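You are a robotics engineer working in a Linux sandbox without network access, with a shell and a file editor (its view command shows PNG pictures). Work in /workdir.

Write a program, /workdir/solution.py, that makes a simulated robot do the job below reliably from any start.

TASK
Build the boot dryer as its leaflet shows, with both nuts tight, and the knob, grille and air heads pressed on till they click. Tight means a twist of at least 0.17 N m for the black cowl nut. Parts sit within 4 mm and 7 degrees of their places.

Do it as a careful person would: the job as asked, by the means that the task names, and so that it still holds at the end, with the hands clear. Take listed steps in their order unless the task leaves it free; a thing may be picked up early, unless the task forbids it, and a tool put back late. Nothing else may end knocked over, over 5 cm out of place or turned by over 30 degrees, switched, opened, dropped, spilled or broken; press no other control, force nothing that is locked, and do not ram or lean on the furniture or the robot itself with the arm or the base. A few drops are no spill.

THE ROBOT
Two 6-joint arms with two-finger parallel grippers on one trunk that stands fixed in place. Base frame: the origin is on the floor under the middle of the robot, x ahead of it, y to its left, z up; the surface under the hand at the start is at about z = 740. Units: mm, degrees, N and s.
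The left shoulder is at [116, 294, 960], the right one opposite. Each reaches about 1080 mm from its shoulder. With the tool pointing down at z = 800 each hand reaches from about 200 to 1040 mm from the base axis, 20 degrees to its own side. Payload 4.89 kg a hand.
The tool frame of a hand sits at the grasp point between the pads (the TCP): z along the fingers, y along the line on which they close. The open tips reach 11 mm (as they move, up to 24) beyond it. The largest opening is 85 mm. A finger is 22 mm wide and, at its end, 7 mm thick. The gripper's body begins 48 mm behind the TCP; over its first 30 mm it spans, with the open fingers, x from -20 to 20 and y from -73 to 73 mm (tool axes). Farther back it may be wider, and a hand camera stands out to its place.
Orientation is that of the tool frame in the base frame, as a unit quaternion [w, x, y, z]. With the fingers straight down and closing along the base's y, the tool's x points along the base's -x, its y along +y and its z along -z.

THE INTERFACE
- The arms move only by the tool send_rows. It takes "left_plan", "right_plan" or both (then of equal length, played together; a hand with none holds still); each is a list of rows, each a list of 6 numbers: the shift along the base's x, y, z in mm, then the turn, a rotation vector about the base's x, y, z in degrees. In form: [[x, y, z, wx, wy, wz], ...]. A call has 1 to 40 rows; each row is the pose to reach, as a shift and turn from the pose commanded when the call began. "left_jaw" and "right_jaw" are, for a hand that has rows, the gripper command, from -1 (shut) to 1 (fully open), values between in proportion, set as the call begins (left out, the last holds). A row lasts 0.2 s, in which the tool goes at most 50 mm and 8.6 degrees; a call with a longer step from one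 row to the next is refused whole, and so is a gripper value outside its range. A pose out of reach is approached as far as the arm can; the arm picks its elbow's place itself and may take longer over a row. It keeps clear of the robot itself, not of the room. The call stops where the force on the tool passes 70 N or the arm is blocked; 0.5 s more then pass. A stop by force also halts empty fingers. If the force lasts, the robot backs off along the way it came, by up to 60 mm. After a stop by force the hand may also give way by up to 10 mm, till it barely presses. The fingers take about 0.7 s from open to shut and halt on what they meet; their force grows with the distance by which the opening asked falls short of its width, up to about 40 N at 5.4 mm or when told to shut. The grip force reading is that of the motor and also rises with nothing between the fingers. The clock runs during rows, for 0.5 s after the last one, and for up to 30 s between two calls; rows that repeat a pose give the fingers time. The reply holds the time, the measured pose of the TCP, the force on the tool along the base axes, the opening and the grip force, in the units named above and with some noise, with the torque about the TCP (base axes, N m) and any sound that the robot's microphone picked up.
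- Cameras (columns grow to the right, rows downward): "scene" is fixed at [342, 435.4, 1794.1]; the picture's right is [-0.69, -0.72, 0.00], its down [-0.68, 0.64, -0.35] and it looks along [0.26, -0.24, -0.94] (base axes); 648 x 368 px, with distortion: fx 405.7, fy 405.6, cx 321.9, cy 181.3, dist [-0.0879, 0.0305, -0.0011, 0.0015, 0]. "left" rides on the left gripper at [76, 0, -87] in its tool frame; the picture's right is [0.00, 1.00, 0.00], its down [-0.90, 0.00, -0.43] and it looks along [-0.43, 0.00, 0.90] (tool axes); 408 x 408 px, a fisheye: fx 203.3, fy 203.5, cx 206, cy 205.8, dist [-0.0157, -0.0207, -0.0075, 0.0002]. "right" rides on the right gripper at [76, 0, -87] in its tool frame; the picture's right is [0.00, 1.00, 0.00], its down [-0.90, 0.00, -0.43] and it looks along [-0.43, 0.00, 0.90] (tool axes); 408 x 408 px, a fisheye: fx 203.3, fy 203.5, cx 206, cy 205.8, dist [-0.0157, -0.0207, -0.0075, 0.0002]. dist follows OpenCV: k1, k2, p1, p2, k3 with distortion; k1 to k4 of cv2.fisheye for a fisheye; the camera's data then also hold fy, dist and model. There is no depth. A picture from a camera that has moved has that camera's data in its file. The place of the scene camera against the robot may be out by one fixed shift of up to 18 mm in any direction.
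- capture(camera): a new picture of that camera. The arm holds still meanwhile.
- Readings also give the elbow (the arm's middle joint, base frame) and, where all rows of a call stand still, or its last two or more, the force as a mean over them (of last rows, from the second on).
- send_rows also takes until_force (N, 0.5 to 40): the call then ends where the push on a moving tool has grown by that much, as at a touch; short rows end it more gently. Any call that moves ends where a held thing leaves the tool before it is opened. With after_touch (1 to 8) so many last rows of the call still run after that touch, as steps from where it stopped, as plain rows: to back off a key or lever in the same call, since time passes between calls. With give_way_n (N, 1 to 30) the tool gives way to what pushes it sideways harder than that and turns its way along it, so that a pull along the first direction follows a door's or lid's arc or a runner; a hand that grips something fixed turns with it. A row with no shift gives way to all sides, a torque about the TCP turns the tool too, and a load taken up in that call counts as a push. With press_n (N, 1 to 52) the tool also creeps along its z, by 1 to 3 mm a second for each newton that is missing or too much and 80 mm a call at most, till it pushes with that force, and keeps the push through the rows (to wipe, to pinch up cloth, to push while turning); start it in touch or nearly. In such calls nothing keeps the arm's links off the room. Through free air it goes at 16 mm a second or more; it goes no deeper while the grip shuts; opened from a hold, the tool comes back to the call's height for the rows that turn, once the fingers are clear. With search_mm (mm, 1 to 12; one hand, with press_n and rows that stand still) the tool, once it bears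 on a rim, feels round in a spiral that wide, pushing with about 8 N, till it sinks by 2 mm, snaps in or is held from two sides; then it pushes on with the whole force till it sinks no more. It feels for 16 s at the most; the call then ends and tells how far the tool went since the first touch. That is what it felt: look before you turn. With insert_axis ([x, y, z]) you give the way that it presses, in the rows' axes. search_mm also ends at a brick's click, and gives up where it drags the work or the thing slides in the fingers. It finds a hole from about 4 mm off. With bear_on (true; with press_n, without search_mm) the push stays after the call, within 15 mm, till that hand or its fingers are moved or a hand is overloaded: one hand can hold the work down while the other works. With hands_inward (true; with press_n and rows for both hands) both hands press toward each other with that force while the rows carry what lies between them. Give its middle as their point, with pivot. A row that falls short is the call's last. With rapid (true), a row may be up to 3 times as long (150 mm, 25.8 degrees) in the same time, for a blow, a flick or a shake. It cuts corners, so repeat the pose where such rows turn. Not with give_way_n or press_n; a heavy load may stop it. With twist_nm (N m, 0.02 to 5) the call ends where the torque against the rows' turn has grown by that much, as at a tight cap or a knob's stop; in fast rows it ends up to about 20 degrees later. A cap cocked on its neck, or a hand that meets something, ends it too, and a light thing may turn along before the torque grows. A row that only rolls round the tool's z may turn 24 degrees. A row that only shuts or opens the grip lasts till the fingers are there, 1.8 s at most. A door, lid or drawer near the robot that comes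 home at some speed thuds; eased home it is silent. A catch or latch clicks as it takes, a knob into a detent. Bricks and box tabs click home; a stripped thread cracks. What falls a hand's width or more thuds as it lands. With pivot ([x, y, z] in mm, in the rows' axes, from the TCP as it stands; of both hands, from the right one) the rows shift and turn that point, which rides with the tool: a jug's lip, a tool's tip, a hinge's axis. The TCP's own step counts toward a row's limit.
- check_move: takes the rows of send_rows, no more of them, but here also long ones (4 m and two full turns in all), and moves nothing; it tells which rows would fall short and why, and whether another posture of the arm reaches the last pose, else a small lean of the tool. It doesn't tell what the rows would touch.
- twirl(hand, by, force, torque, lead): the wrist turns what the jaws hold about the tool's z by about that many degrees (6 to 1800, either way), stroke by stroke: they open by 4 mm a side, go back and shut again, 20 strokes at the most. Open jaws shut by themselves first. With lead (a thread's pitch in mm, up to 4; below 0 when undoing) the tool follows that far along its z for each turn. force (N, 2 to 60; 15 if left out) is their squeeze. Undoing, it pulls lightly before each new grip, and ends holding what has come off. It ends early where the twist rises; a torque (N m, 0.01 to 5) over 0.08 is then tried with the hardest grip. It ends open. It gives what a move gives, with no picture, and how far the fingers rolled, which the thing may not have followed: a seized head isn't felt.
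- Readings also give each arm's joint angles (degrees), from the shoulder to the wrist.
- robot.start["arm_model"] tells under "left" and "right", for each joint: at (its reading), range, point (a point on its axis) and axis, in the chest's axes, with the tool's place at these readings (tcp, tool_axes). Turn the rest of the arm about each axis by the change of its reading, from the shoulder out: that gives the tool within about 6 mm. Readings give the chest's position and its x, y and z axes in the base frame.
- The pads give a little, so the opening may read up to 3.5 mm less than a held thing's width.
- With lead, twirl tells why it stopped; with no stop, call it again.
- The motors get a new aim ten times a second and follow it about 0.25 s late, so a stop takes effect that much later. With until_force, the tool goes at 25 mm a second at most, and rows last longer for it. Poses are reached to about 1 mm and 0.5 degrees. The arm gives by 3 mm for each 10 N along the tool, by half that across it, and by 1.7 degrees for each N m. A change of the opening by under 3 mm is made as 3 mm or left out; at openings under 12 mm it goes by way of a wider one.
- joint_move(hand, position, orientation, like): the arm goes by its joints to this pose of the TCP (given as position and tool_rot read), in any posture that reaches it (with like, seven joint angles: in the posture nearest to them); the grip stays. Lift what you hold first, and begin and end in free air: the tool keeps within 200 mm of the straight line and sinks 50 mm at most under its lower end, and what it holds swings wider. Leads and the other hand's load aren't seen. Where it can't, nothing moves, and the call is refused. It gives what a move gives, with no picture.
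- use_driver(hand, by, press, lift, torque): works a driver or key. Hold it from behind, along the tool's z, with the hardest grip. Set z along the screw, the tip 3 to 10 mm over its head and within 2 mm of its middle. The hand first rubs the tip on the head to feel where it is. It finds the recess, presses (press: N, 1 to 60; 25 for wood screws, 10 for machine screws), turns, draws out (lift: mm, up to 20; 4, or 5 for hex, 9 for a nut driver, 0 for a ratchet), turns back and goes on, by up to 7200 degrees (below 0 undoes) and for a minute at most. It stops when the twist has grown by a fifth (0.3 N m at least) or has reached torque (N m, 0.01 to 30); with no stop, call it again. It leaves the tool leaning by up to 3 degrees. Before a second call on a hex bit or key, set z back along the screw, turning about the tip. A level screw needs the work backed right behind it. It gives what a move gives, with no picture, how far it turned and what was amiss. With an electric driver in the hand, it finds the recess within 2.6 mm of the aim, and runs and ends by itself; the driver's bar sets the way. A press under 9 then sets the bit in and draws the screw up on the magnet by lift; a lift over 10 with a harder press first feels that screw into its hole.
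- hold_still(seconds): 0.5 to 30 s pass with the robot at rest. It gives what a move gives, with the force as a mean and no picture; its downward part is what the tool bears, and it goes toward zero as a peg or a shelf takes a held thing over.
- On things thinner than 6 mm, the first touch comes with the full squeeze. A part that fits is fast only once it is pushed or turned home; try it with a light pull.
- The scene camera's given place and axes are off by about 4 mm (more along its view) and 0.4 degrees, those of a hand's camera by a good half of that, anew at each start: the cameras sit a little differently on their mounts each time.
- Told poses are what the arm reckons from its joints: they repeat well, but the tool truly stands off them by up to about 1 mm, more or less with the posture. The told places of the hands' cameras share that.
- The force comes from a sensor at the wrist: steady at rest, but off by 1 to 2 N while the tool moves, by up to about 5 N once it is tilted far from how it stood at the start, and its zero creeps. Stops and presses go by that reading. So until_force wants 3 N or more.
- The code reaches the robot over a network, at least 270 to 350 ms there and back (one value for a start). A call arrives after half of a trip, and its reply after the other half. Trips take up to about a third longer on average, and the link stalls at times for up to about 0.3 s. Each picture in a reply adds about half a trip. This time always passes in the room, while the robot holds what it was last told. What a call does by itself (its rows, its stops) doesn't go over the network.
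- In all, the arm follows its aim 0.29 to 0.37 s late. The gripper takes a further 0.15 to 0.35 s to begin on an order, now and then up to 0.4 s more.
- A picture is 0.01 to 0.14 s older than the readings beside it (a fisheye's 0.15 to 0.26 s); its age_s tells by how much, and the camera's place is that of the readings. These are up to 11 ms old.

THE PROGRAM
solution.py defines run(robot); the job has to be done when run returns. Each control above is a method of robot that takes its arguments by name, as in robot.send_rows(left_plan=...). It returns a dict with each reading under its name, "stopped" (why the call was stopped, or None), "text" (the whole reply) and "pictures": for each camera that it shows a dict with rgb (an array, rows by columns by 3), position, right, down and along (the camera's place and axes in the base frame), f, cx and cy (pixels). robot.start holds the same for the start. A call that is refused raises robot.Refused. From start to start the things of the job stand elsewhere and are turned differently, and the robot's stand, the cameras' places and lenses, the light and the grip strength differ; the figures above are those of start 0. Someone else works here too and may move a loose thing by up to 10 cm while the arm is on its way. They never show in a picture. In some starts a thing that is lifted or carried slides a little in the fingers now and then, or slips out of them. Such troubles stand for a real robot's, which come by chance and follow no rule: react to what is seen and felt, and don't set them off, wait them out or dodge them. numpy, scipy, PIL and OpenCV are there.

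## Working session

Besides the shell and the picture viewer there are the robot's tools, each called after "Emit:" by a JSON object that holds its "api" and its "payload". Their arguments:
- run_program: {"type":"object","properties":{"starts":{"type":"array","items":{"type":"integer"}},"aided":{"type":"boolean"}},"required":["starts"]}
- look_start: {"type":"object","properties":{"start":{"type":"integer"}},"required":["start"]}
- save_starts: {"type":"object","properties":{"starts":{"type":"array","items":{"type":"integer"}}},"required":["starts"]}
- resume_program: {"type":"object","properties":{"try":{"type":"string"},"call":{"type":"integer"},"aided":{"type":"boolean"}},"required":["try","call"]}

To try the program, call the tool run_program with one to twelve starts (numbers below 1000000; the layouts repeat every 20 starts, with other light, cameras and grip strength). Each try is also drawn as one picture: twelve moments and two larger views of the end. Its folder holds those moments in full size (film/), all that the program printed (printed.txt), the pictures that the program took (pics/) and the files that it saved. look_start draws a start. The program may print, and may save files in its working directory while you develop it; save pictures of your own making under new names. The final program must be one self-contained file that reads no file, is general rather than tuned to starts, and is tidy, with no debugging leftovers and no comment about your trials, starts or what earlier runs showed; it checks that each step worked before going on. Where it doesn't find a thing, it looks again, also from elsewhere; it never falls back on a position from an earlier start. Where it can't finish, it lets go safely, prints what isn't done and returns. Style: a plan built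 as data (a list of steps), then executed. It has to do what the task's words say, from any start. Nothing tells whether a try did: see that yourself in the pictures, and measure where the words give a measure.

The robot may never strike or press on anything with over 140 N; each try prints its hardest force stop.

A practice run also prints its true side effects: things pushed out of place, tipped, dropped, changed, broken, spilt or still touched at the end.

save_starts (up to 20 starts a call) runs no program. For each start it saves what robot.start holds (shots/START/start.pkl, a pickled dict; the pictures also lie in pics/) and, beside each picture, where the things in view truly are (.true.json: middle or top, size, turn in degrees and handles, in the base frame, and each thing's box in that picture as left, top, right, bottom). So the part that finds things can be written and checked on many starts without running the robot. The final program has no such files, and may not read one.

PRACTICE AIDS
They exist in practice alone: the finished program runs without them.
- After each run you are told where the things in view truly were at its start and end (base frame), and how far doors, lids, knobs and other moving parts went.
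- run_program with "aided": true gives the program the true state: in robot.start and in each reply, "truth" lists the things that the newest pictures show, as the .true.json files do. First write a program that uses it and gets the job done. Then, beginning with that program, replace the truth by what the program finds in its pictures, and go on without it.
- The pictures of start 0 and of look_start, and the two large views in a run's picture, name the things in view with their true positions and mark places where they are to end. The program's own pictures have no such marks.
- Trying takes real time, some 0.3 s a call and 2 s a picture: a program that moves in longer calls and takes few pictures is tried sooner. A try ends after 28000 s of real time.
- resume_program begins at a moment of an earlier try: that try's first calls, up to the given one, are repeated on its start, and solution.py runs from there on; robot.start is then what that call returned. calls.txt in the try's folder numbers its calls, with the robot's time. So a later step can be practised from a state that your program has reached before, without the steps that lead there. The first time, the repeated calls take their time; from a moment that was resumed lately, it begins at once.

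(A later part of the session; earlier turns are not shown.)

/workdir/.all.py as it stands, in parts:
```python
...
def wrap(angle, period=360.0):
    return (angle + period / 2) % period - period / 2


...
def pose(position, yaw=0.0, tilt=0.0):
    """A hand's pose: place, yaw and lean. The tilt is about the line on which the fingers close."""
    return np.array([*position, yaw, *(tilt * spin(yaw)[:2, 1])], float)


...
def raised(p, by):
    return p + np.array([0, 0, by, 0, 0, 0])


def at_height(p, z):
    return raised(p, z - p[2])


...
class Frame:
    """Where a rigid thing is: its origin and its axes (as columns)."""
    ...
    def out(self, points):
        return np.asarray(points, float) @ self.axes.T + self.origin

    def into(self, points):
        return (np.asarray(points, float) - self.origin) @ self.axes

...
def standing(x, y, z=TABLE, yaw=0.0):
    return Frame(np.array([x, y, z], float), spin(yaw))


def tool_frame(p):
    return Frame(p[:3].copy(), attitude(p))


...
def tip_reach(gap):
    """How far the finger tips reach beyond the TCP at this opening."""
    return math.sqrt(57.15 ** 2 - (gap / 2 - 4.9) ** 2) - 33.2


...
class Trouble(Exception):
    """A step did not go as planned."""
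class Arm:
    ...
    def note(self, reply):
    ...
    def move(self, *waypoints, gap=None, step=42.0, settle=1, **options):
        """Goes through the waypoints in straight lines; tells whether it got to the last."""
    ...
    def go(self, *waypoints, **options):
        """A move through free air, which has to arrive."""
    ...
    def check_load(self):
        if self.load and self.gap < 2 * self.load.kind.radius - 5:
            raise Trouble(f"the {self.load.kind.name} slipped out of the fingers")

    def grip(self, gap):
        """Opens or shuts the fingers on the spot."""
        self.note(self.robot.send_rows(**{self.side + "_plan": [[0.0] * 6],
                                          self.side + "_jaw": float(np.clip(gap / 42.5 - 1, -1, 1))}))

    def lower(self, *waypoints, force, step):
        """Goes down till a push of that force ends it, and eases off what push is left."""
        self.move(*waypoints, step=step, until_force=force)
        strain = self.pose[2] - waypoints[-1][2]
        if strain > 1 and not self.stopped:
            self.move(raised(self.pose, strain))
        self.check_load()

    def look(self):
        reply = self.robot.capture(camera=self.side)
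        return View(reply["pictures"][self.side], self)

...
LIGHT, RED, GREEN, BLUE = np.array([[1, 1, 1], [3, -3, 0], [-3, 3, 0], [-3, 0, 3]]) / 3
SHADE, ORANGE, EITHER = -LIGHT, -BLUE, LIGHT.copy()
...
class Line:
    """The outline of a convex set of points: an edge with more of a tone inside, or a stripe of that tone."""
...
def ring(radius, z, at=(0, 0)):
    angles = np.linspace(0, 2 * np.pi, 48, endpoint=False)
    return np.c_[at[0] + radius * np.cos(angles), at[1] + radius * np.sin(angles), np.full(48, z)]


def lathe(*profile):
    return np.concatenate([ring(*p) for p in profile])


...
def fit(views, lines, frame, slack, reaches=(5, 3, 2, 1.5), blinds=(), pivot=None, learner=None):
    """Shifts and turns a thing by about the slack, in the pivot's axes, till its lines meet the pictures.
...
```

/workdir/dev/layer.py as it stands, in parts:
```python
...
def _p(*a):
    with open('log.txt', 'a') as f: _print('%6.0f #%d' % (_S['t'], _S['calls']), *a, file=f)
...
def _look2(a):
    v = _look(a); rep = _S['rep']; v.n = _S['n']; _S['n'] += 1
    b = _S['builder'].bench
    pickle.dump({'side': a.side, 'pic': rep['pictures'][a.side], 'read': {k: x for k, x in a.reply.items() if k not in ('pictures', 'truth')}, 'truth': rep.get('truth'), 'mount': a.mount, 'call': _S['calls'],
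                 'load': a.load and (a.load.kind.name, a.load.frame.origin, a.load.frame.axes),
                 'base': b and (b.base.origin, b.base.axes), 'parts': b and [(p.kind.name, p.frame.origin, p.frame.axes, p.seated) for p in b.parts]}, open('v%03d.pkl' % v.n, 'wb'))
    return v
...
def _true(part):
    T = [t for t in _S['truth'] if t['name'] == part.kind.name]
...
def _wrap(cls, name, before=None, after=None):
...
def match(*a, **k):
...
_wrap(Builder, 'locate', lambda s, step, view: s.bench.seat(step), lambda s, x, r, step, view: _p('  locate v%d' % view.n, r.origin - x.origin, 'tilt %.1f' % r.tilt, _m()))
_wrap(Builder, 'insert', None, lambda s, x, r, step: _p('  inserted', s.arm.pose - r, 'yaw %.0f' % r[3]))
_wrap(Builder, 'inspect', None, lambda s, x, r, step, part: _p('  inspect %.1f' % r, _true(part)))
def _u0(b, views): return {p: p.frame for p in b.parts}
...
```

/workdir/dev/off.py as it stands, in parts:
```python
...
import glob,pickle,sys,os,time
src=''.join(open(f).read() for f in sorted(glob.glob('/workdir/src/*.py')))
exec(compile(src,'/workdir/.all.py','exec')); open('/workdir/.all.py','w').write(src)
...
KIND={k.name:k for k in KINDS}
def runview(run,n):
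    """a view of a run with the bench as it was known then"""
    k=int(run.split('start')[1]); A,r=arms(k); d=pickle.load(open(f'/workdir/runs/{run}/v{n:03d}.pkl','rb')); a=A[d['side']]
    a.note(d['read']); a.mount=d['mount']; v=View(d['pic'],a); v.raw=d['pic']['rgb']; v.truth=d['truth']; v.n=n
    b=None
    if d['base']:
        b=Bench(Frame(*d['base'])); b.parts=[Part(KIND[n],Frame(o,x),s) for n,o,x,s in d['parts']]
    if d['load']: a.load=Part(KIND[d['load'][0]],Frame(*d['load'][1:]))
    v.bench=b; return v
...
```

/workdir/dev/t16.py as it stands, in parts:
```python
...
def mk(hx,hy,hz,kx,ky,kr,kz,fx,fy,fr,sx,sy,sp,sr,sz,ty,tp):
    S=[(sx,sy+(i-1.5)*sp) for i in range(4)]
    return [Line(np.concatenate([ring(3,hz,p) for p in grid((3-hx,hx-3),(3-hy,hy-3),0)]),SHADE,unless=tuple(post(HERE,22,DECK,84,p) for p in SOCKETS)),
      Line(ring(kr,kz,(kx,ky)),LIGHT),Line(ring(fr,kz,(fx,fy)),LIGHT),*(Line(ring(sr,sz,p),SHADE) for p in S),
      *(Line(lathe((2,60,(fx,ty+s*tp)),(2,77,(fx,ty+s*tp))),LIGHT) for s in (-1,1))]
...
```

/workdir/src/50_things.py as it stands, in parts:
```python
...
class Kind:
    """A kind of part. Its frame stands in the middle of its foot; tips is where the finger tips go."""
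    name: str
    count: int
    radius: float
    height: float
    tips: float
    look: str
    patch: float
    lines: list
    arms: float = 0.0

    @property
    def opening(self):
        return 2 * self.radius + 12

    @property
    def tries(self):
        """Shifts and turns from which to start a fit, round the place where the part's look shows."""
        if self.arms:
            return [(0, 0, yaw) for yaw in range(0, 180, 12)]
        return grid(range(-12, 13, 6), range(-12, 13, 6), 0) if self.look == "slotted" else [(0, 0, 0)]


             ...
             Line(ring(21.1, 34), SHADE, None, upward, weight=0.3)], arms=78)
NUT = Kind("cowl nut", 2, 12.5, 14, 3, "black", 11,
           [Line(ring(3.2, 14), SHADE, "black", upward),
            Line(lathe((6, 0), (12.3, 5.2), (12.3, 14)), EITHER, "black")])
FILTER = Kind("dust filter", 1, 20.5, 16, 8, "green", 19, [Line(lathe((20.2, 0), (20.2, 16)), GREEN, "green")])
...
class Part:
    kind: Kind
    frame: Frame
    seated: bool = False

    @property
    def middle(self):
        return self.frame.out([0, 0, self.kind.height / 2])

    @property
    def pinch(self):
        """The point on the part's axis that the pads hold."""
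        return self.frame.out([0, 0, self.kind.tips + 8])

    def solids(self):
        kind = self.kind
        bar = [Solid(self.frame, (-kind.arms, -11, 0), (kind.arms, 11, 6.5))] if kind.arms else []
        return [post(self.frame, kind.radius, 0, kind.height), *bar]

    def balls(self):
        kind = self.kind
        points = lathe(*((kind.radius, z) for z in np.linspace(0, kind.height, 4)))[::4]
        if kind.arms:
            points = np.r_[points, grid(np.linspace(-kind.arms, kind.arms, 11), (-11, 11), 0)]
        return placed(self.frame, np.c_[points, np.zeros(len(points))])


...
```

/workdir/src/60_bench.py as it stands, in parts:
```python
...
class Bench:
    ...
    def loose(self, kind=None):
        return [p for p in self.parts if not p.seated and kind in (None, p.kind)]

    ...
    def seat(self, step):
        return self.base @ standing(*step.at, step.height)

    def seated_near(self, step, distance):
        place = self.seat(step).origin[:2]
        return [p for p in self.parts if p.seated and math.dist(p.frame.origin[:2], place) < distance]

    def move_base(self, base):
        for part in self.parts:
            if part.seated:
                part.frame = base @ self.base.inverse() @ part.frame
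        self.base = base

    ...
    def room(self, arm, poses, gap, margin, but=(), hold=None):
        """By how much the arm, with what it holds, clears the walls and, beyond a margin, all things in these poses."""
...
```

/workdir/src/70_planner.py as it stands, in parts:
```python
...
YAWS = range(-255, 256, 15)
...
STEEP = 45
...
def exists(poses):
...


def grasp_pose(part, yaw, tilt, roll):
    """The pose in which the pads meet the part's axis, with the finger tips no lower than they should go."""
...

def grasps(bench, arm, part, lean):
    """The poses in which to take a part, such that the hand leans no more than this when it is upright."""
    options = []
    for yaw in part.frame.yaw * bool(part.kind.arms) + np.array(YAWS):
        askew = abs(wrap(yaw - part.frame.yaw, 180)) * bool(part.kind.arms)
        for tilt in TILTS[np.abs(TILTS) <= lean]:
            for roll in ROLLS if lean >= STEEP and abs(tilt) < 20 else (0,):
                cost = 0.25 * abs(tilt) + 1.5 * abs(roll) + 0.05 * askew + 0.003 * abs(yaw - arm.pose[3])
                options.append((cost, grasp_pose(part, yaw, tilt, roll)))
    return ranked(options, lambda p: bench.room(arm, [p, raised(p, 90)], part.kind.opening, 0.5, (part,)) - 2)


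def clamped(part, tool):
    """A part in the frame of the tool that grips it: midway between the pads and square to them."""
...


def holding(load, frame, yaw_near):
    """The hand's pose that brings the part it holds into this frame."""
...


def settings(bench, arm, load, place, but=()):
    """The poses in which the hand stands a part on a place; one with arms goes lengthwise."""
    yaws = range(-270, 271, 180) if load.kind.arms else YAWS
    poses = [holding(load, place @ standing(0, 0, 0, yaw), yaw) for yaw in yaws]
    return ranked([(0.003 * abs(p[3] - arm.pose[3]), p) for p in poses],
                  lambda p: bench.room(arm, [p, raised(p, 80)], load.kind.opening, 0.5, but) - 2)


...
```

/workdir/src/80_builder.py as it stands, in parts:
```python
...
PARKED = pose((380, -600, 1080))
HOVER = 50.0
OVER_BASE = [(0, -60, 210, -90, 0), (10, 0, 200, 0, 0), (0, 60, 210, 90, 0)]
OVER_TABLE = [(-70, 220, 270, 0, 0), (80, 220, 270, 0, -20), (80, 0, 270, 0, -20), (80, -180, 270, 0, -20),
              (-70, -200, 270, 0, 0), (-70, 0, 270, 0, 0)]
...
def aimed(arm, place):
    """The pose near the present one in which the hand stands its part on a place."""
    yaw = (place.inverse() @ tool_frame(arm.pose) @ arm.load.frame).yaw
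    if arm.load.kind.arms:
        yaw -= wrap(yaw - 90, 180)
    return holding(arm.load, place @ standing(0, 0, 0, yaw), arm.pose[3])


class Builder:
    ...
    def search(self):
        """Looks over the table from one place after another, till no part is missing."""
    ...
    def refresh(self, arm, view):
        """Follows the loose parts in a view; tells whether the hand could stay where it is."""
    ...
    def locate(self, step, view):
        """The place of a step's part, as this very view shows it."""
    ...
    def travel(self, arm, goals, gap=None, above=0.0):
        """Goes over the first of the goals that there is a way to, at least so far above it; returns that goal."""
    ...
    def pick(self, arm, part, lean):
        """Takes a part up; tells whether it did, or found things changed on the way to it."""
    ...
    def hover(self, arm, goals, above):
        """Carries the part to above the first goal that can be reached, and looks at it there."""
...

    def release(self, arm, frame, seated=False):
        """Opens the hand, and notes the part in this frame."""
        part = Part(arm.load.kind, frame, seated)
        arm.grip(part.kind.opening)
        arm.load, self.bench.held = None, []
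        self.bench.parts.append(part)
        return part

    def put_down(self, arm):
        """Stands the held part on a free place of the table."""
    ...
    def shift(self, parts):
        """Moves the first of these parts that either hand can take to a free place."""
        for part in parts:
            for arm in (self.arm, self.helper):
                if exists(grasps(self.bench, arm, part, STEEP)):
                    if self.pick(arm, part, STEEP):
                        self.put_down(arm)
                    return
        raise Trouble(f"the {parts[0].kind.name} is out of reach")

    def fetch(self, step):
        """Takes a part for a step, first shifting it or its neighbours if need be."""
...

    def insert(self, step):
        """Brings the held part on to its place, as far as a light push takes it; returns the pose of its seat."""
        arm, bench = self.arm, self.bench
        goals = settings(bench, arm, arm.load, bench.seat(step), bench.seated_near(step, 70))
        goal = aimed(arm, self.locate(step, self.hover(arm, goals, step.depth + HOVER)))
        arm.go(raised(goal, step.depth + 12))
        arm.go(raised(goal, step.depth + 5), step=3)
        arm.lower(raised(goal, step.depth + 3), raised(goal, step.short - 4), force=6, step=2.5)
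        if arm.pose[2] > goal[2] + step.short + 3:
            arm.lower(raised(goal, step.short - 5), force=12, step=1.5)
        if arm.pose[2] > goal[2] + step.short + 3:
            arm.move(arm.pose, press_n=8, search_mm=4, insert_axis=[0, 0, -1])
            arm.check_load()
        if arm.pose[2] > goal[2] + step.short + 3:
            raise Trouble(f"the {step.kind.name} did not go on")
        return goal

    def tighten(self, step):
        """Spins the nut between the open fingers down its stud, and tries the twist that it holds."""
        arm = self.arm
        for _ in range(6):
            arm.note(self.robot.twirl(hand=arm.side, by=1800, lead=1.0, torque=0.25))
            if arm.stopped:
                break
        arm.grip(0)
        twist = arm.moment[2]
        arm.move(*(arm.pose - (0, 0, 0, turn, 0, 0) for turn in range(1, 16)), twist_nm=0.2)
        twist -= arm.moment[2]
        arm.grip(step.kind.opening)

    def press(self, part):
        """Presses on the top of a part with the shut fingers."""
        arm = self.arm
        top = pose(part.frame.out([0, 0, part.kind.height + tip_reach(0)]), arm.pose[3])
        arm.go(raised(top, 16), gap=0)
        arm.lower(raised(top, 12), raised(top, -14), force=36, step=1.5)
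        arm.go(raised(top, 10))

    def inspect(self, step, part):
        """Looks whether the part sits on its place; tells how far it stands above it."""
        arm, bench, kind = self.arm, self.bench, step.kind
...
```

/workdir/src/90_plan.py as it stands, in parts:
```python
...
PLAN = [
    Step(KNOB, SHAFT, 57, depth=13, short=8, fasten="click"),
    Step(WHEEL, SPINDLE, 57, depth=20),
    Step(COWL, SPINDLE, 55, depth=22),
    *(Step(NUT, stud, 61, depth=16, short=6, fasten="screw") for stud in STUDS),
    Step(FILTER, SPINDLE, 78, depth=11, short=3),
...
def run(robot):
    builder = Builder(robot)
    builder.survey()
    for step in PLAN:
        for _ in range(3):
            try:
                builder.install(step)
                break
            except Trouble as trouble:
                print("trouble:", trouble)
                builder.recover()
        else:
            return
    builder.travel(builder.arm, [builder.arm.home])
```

```bash
cd /workdir && python - <<'E'
import re
def sub(path,a,b,n=1):
    s=open(path).read(); assert a in s,(path,a); open(path,'w').write(s.replace(a,b) if n==0 else s.replace(a,b,n))
T='src/50_things.py'
sub(T,'''    lines: list
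    arms: float = 0.0
''','''    lines: list
    arms: float = 0.0
    lines_on_base: list = None
''')
sub(T,'''NUT = Kind("cowl nut", 2, 12.5, 14, 3, "black", 11,
           [Line(ring(3.2, 14), SHADE, "black", upward),
            Line(lathe((6, 0), (12.3, 5.2), (12.3, 14)), EITHER, "black")])''','''NUT_OUTLINE = Line(lathe((6, 0), (12.3, 5.2), (12.3, 14)), EITHER, "black")
NUT = Kind("cowl nut", 2, 12.5, 14, 3, "black", 11, [Line(ring(3.2, 14), SHADE, "black", upward), NUT_OUTLINE],
           lines_on_base=[Line(ring(10.8, 14), LIGHT, None, sideways, weight=3), NUT_OUTLINE])''')
sub(T,'''    frame: Frame
    seated: bool = False
''','''    frame: Frame
    step: "Step" = None
''')
B='src/60_bench.py'
sub(B,'if not p.seated and kind in','if not p.step and kind in')
sub(B,'''    def seated_near(self, step, distance):
        place = self.seat(step).origin[:2]
        return [p for p in self.parts if p.seated and''','''    def fitted(self, step):
        return next((p for p in self.parts if p.step is step), None)

    def fitted_near(self, step, distance):
        place = self.seat(step).origin[:2]
        return [p for p in self.parts if p.step and''')
sub(B,'if part.seated:','if part.step:')
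sub(B,'return self.base @ standing(*step.at, step.height)','return self.base @ standing(*step.at, step.height, 90)')
U='src/80_builder.py'
s=open(U).read().replace('seated_near','fitted_near')
s=s.replace('''    if arm.load.kind.arms:
        yaw -= wrap(yaw - 90, 180)''','''    if arm.load.kind.arms:
        yaw -= wrap(yaw, 180)''')
s=s.replace('''    def release(self, arm, frame, seated=False):
        """Opens the hand, and notes the part in this frame."""
        part = Part(arm.load.kind, frame, seated)
        arm.grip(part.kind.opening)
        arm.load, self.bench.held = None, []
        self.bench.parts.append(part)
        return part
''','''    def release(self, arm, frame, step=None):
        """Opens the hand, and notes the part in this frame."""
        part = Part(arm.load.kind, frame, step)
        arm.grip(part.kind.opening)
        arm.load, self.bench.held = None, []
        self.bench.parts.append(part)
''')
i=s.index('    def insert(self, step):')
s=s[:i]+'''    def insert(self, step):
        """Puts the held part on its place and lets go of it there."""
        arm, bench = self.arm, self.bench
        goals = settings(bench, arm, arm.load, bench.seat(step), bench.fitted_near(step, 70))
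        goal = aimed(arm, self.locate(step, self.hover(arm, goals, step.depth + HOVER)))
        arm.heard = ""
        arm.go(raised(goal, step.depth + 12))
        arm.go(raised(goal, step.depth + 5), step=3)
        arm.lower(raised(goal, step.depth + 3), raised(goal, step.short - 4), force=6, step=2.5)
        if arm.pose[2] > goal[2] + step.short + 3:
            arm.lower(raised(goal, step.short - 5), force=12, step=1.5)
        if arm.pose[2] > goal[2] + step.short + 3:
            arm.move(arm.pose, press_n=8, search_mm=4, insert_axis=[0, 0, -1])
            arm.check_load()
        if arm.pose[2] > goal[2] + step.short + 3:
            raise Trouble(f"the {step.kind.name} did not go on")
        if step.fasten == "click":
            arm.lower(raised(goal, -8), force=28, step=1.5)
        self.release(arm, bench.seat(step), step)

    def sighting(self, step, view):
        """How well a view bears out the step's part on its place, and how far above it the part stands."""
        bench, lines = self.bench, step.kind.lines_on_base or step.kind.lines
        seat, blinds = self.locate(step, view), bench.blinds(*bench.fitted_near(step, 20))
        frames = [fit([view], lines, seat @ standing(0, 0, z), (0.1, 0.1, 3, 0, 0, 0), blinds=blinds)
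                  for z in {0, step.short}]
        return max((match([view], lines, f, blinds)[0], seat.into(f.origin)[2]) for f in frames)

    def inspect(self, step):
        """Looks whether the part sits on its place, if need be from other sides too."""
        arm, bench, kind = self.arm, self.bench, step.kind
        top = bench.seat(step).out([0, 0, kind.height + 65])
        goal = at_height(arm.pose, top[2])
        others = (pose(top, goal[3] + turn) for turn in (60, -60, 120, -120))
        for n in range(2):
            if n or math.dist(arm.pose[:2], top[:2]) > 30:
                goal = self.travel(arm, (p for p in others if bench.room(arm, [p], kind.opening, 5) > 0))
            arm.go(goal, gap=kind.opening, settle=2)
            view = arm.look()
            score, height = self.sighting(step, view)
            if score > 0.4 and height < 4.5 + step.short * bool(step.fasten):
                self.refresh(arm, view)
                return
        if "snap" not in arm.heard:
            bench.parts.remove(bench.fitted(step))
            raise Trouble(f"the {kind.name} is not seen on its place")

    def tighten(self, step):
        """Spins the nut down its stud till it withstands more than the twist asked for."""
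        arm, bench = self.arm, self.bench
        load = clamped(bench.fitted(step), tool_frame(grasp_pose(bench.fitted(step), 0, 0, 0)))
        goal = self.travel(arm, settings(bench, arm, load, bench.seat(step), bench.fitted_near(step, 70)), above=40)
        arm.go(raised(goal, 30), gap=NUT.opening)
        arm.lower(raised(goal, 24), raised(goal, step.short), force=5, step=3)
        for _ in range(6):
            arm.note(self.robot.twirl(hand=arm.side, by=1800, lead=1.0, torque=0.25))
            if arm.stopped:
                arm.grip(0)
                yaw, held = arm.pose[3], abs(arm.gap - 2 * NUT.radius) < 3.5
                arm.move(*(arm.pose - (0, 0, 0, turn, 0, 0) for turn in range(1, 16)), twist_nm=TIGHT + 0.03)
                tight = held and "torque grew" in str(arm.stopped) and yaw - arm.pose[3] < 10
                arm.grip(NUT.opening)
                if tight:
                    return
                if not held:
                    break
        raise Trouble("the cowl nut did not get tight")

    def press(self, step):
        """Presses on the top of a part with the shut fingers till it clicks, or is felt to be home."""
        arm = self.arm
        top = pose(self.bench.seat(step).out([0, 0, step.kind.height + tip_reach(0)]), arm.pose[3])
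        arm.go(raised(top, 20), gap=0)
        for force in (36, 40):
            arm.lower(raised(top, step.short + 4), raised(top, -15), force=force, step=1.5)
            arm.go(raised(top, 12))
            if "snap" in arm.heard:
                return
        arm.lower(raised(top, -6), force=4, step=1)
        if abs(arm.pose[2] - top[2]) > 2:
            raise Trouble(f"the {step.kind.name} did not click")

    def install(self, step):
        """Takes a step from wherever it stands to its checked end."""
        if not self.bench.fitted(step):
            if not self.arm.load:
                self.fetch(step)
            self.insert(step)
        self.inspect(step)
        if step.fasten == "screw":
            self.tighten(step)
        if step.fasten == "click" and "snap" not in self.arm.heard:
            self.press(step)

    def recover(self, step):
        """Gets the hand into free air after a trouble, and finds out how things stand."""
        arm, bench = self.arm, self.bench
        if arm.load and abs(arm.gap - 2 * arm.load.kind.radius) > 4:
            if arm.load.kind is step.kind and math.dist(arm.pose[:2], bench.seat(step).origin[:2]) < 12:
                bench.parts.append(Part(step.kind, bench.seat(step), step))
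            arm.load, bench.held = None, []
        if not arm.load and 5 < arm.gap < 70:
            arm.grip(arm.gap + 12)
        arm.move(raised(arm.pose, 60))
        if not arm.load and not bench.fitted(step):
            self.search()


'''
s=s.replace('HOVER = 50.0\n','HOVER = 50.0\nTIGHT = 0.17\n')
open(U,'w').write(s)
sub('src/70_planner.py','yaws = range(-270, 271, 180) if load.kind.arms else YAWS\n    poses = [holding(load, place @ standing(0, 0, 0, yaw), yaw) for yaw in yaws]',
 'yaws = range(-360, 181, 180) if load.kind.arms else range(-345, 166, 15)\n    poses = [holding(load, place @ standing(0, 0, 0, yaw), place.yaw + yaw) for yaw in yaws]')
sub('src/90_plan.py','builder.recover()','builder.recover(step)')
sub('src/90_plan.py','range(3)','range(4)')
L='dev/layer.py'
sub(L,'p.frame.axes, p.seated)','p.frame.axes, p.step and PLAN.index(p.step))')
sub(L,'''_wrap(Builder, 'insert', None, lambda s, x, r, step: _p('  inserted', s.arm.pose - r, 'yaw %.0f' % r[3]))
_wrap(Builder, 'inspect', None, lambda s, x, r, step, part: _p('  inspect %.1f' % r, _true(part)))''','''_wrap(Builder, 'sighting', None, lambda s, x, r, step, view: _p('  inspect v%d %s score %.2f h %.1f' % (view.n, step.kind.name, *r), _true(s.bench.fitted(step))))''')
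sub('dev/off.py','Part(KIND[n],Frame(o,x),s) for','Part(KIND[n],Frame(o,x),None if s is None or s is False else PLAN[s]) for')
E
grep -n "def settings" -A8 src/70_planner.py; grep -n "def put_down" -A12 src/80_builder.py; cat dev/t26.py
```

```text
59:def settings(bench, arm, load, place, but=()):
60-    """The poses in which the hand stands a part on a place; one with arms goes lengthwise."""
61-    yaws = range(-360, 181, 180) if load.kind.arms else range(-345, 166, 15)
62-    poses = [holding(load, place @ standing(0, 0, 0, yaw), place.yaw + yaw) for yaw in yaws]
63-    return ranked([(0.003 * abs(p[3] - arm.pose[3]), p) for p in poses],
64-                  lambda p: bench.room(arm, [p, raised(p, 80)], load.kind.opening, 0.5, but) - 2)
65-
66-
67-def free_places(bench, arm, kind):
157:    def put_down(self, arm):
158-        """Stands the held part on a free place of the table."""
159-        bench, load = self.bench, arm.load
160-        places = free_places(bench, self.arm, load.kind)
161-        self.hover(arm, (p for place in places for p in islice(settings(bench, arm, load, place), 1)), 30)
162-        place = standing(*(tool_frame(arm.pose) @ load.frame).origin[:2])
163-        goal = aimed(arm, place)
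164-        arm.go(raised(goal, 12))
165-        arm.lower(raised(goal, -5), force=4, step=2)
166-        self.release(arm, standing(*place.origin, (tool_frame(arm.pose) @ load.frame).yaw))
167-        arm.go(raised(arm.pose, 70))
168-
169-    def shift(self, parts):
from off import *
PLAN=[Step(KNOB,SHAFT,57,13,7,"click"),Step(WHEEL,SPINDLE,57,20),Step(COWL,SPINDLE,55,22),*(Step(NUT,s,61,16,6,"screw") for s in STUDS),Step(FILTER,SPINDLE,78,11,3),Step(GRILLE,SPINDLE,81,8,2,"click"),
 *(Step(CARTRIDGE,s,55,28) for s in SOCKETS),*(Step(k,s,61,36) for k,s in zip((SHORT_TUBE,SHORT_TUBE,LONG_TUBE,LONG_TUBE),SOCKETS)),*(Step(HEAD,s,h,14,9,"click") for h,s in zip((137,137,187,187),SOCKETS))]
for k in map(int,sys.argv[1:]):
    A,st,vs,B,Lf,bl=scene(k); vs=vs[2:]
    b=Bench(B); b.measure_room(vs); b.update(vs); b.measure_clutter(vs); arm=A['left']; out=[]; t=time.time()
    for step in PLAN:
        c=[(p,next(grasps(b,arm,p,step.lean),None)) for p in b.loose(step.kind)]
        c.sort(key=lambda x:1e3 if x[1] is None else np.linalg.norm(x[1][4:])); part,g=c[0]; name=step.kind.name.split()[-1]
        if g is None:
            g=next(grasps(b,arm,part,45),None); rel=(part.frame.origin-B.origin)[:2].round().tolist()
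            out.append(f'SHIFT {name}{rel} '+(f't{np.linalg.norm(g[4:]):.0f}' if g is not None else 'NOLEFT '+str(exists(grasps(b,A["right"],part,45)))))
            b.parts.remove(part); pl=next(free_places(b,arm,part.kind),None)
            if pl is None: out.append('NOPLACE'); b.parts.append(Part(step.kind,b.seat(step),True)); continue
            part=Part(part.kind,pl); b.parts.append(part); g=next(grasps(b,arm,part,0))
        elif np.linalg.norm(g[4:])>1: out.append(f'{name} t{np.linalg.norm(g[4:]):.0f}')
        r=b.room(arm,[g],part.kind.opening,0,(part,))
        if r<4: out.append(f'{name} room {r:.1f}')
        load=clamped(part,tool_frame(g)); b.parts.remove(part); arm.pose=g; arm.load=load
        s=next(settings(b,arm,load,b.seat(step),b.seated_near(step,70)),None)
        if s is None: out.append('NOSEAT '+name)
        else:
            w=next(routes(b,arm,s,2*part.kind.radius,s[2]+step.depth+40),None)
            if w is None: out.append('NOROUTE '+name)
            if step.fasten=='screw':
                balls=np.concatenate([placed(tool_frame(np.r_[s[:3],y,0,0]),hand_balls(37)) for y in range(0,360,15)])
                c=[(round(clearance(balls,p.solids())),p.kind.name) for p in b.loose()]
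                if min(c)[0]<6: out.append(f'TWIRL {min(c)}')
            arm.pose=raised(s,60)
        arm.load=None; b.parts.append(Part(step.kind,b.seat(step)@standing(0,0,0,90),True))
    print(k,round(time.time()-t),'s','; '.join(out),flush=True)
```

```bash
cd /workdir && cat > dev/ed.py <<'E'
def sub(path,a,b,n=1):
    s=open(path).read(); assert a in s,(path,a); open(path,'w').write(s.replace(a,b) if n==0 else s.replace(a,b,n))
def swap(path,start,end,new):
    s=open(path).read(); i=s.index(start); j=s.index(end,i+1) if end else len(s); open(path,'w').write(s[:i]+new+s[j:])
G,A,V,F,T,B,P,U,R=['/workdir/src/'+f for f in ('10_geometry.py','20_arm.py','30_view.py','40_fit.py','50_things.py','60_bench.py','70_planner.py','80_builder.py','90_plan.py')]
L='/workdir/dev/layer.py'
E
cd dev && python - <<'E'
from ed import *
sub(P,'''    yaws = range(-360, 181, 180) if load.kind.arms else range(-345, 166, 15)
    poses = [holding(load, place @ standing(0, 0, 0, yaw), place.yaw + yaw) for yaw in yaws]''','''    yaw = holding(load, place, 0)[3]
    turns = range(-360, 361, 180) if load.kind.arms else np.array(YAWS) - yaw
    poses = [holding(load, place @ standing(0, 0, 0, turn), yaw + turn) for turn in turns]''')
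sub(P,'def grasps(bench, arm, part, lean):','def grasps(bench, arm, part, lean, but=()):')
sub(P,'part.kind.opening, 0.5, (part,)) - 2)','part.kind.opening, 0.5, (part, *but)) - 2)')
sub(U,'''        load = clamped(bench.fitted(step), tool_frame(grasp_pose(bench.fitted(step), 0, 0, 0)))
        goal = self.travel(arm, settings(bench, arm, load, bench.seat(step), bench.fitted_near(step, 70)), above=40)
''','''        goal = self.travel(arm, grasps(bench, arm, bench.fitted(step), 0, bench.fitted_near(step, 70)), above=40)
''')
sub(U,'''            for arm in (self.arm, self.helper):
                if exists(grasps(self.bench, arm, part, STEEP)):
                    if self.pick(arm, part, STEEP):
                        self.put_down(arm)
                    return
''','''            if exists(grasps(self.bench, self.arm, part, STEEP)):
                if self.pick(self.arm, part, STEEP):
                    self.put_down(self.arm)
                return
''')
E
cd .. && ./mk.sh dev/layer.py && sed -i 's/seated_near/fitted_near/; s/b.seat(step)@standing(0,0,0,90),True/b.seat(step),step/; s/b.seat(step),True/b.seat(step),step/' dev/t26.py && cd dev && OMP_NUM_THREADS=1 python t26.py 0 1
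```

```text
1471 solution.py
0 7 s filter t15; cartridge t22; cartridge t30; tube t15
1 12 s SHIFT nut[-204.0, 326.0] t15; cartridge t7; SHIFT cartridge[207.0, 276.0] t20; tube t15; head t30
```

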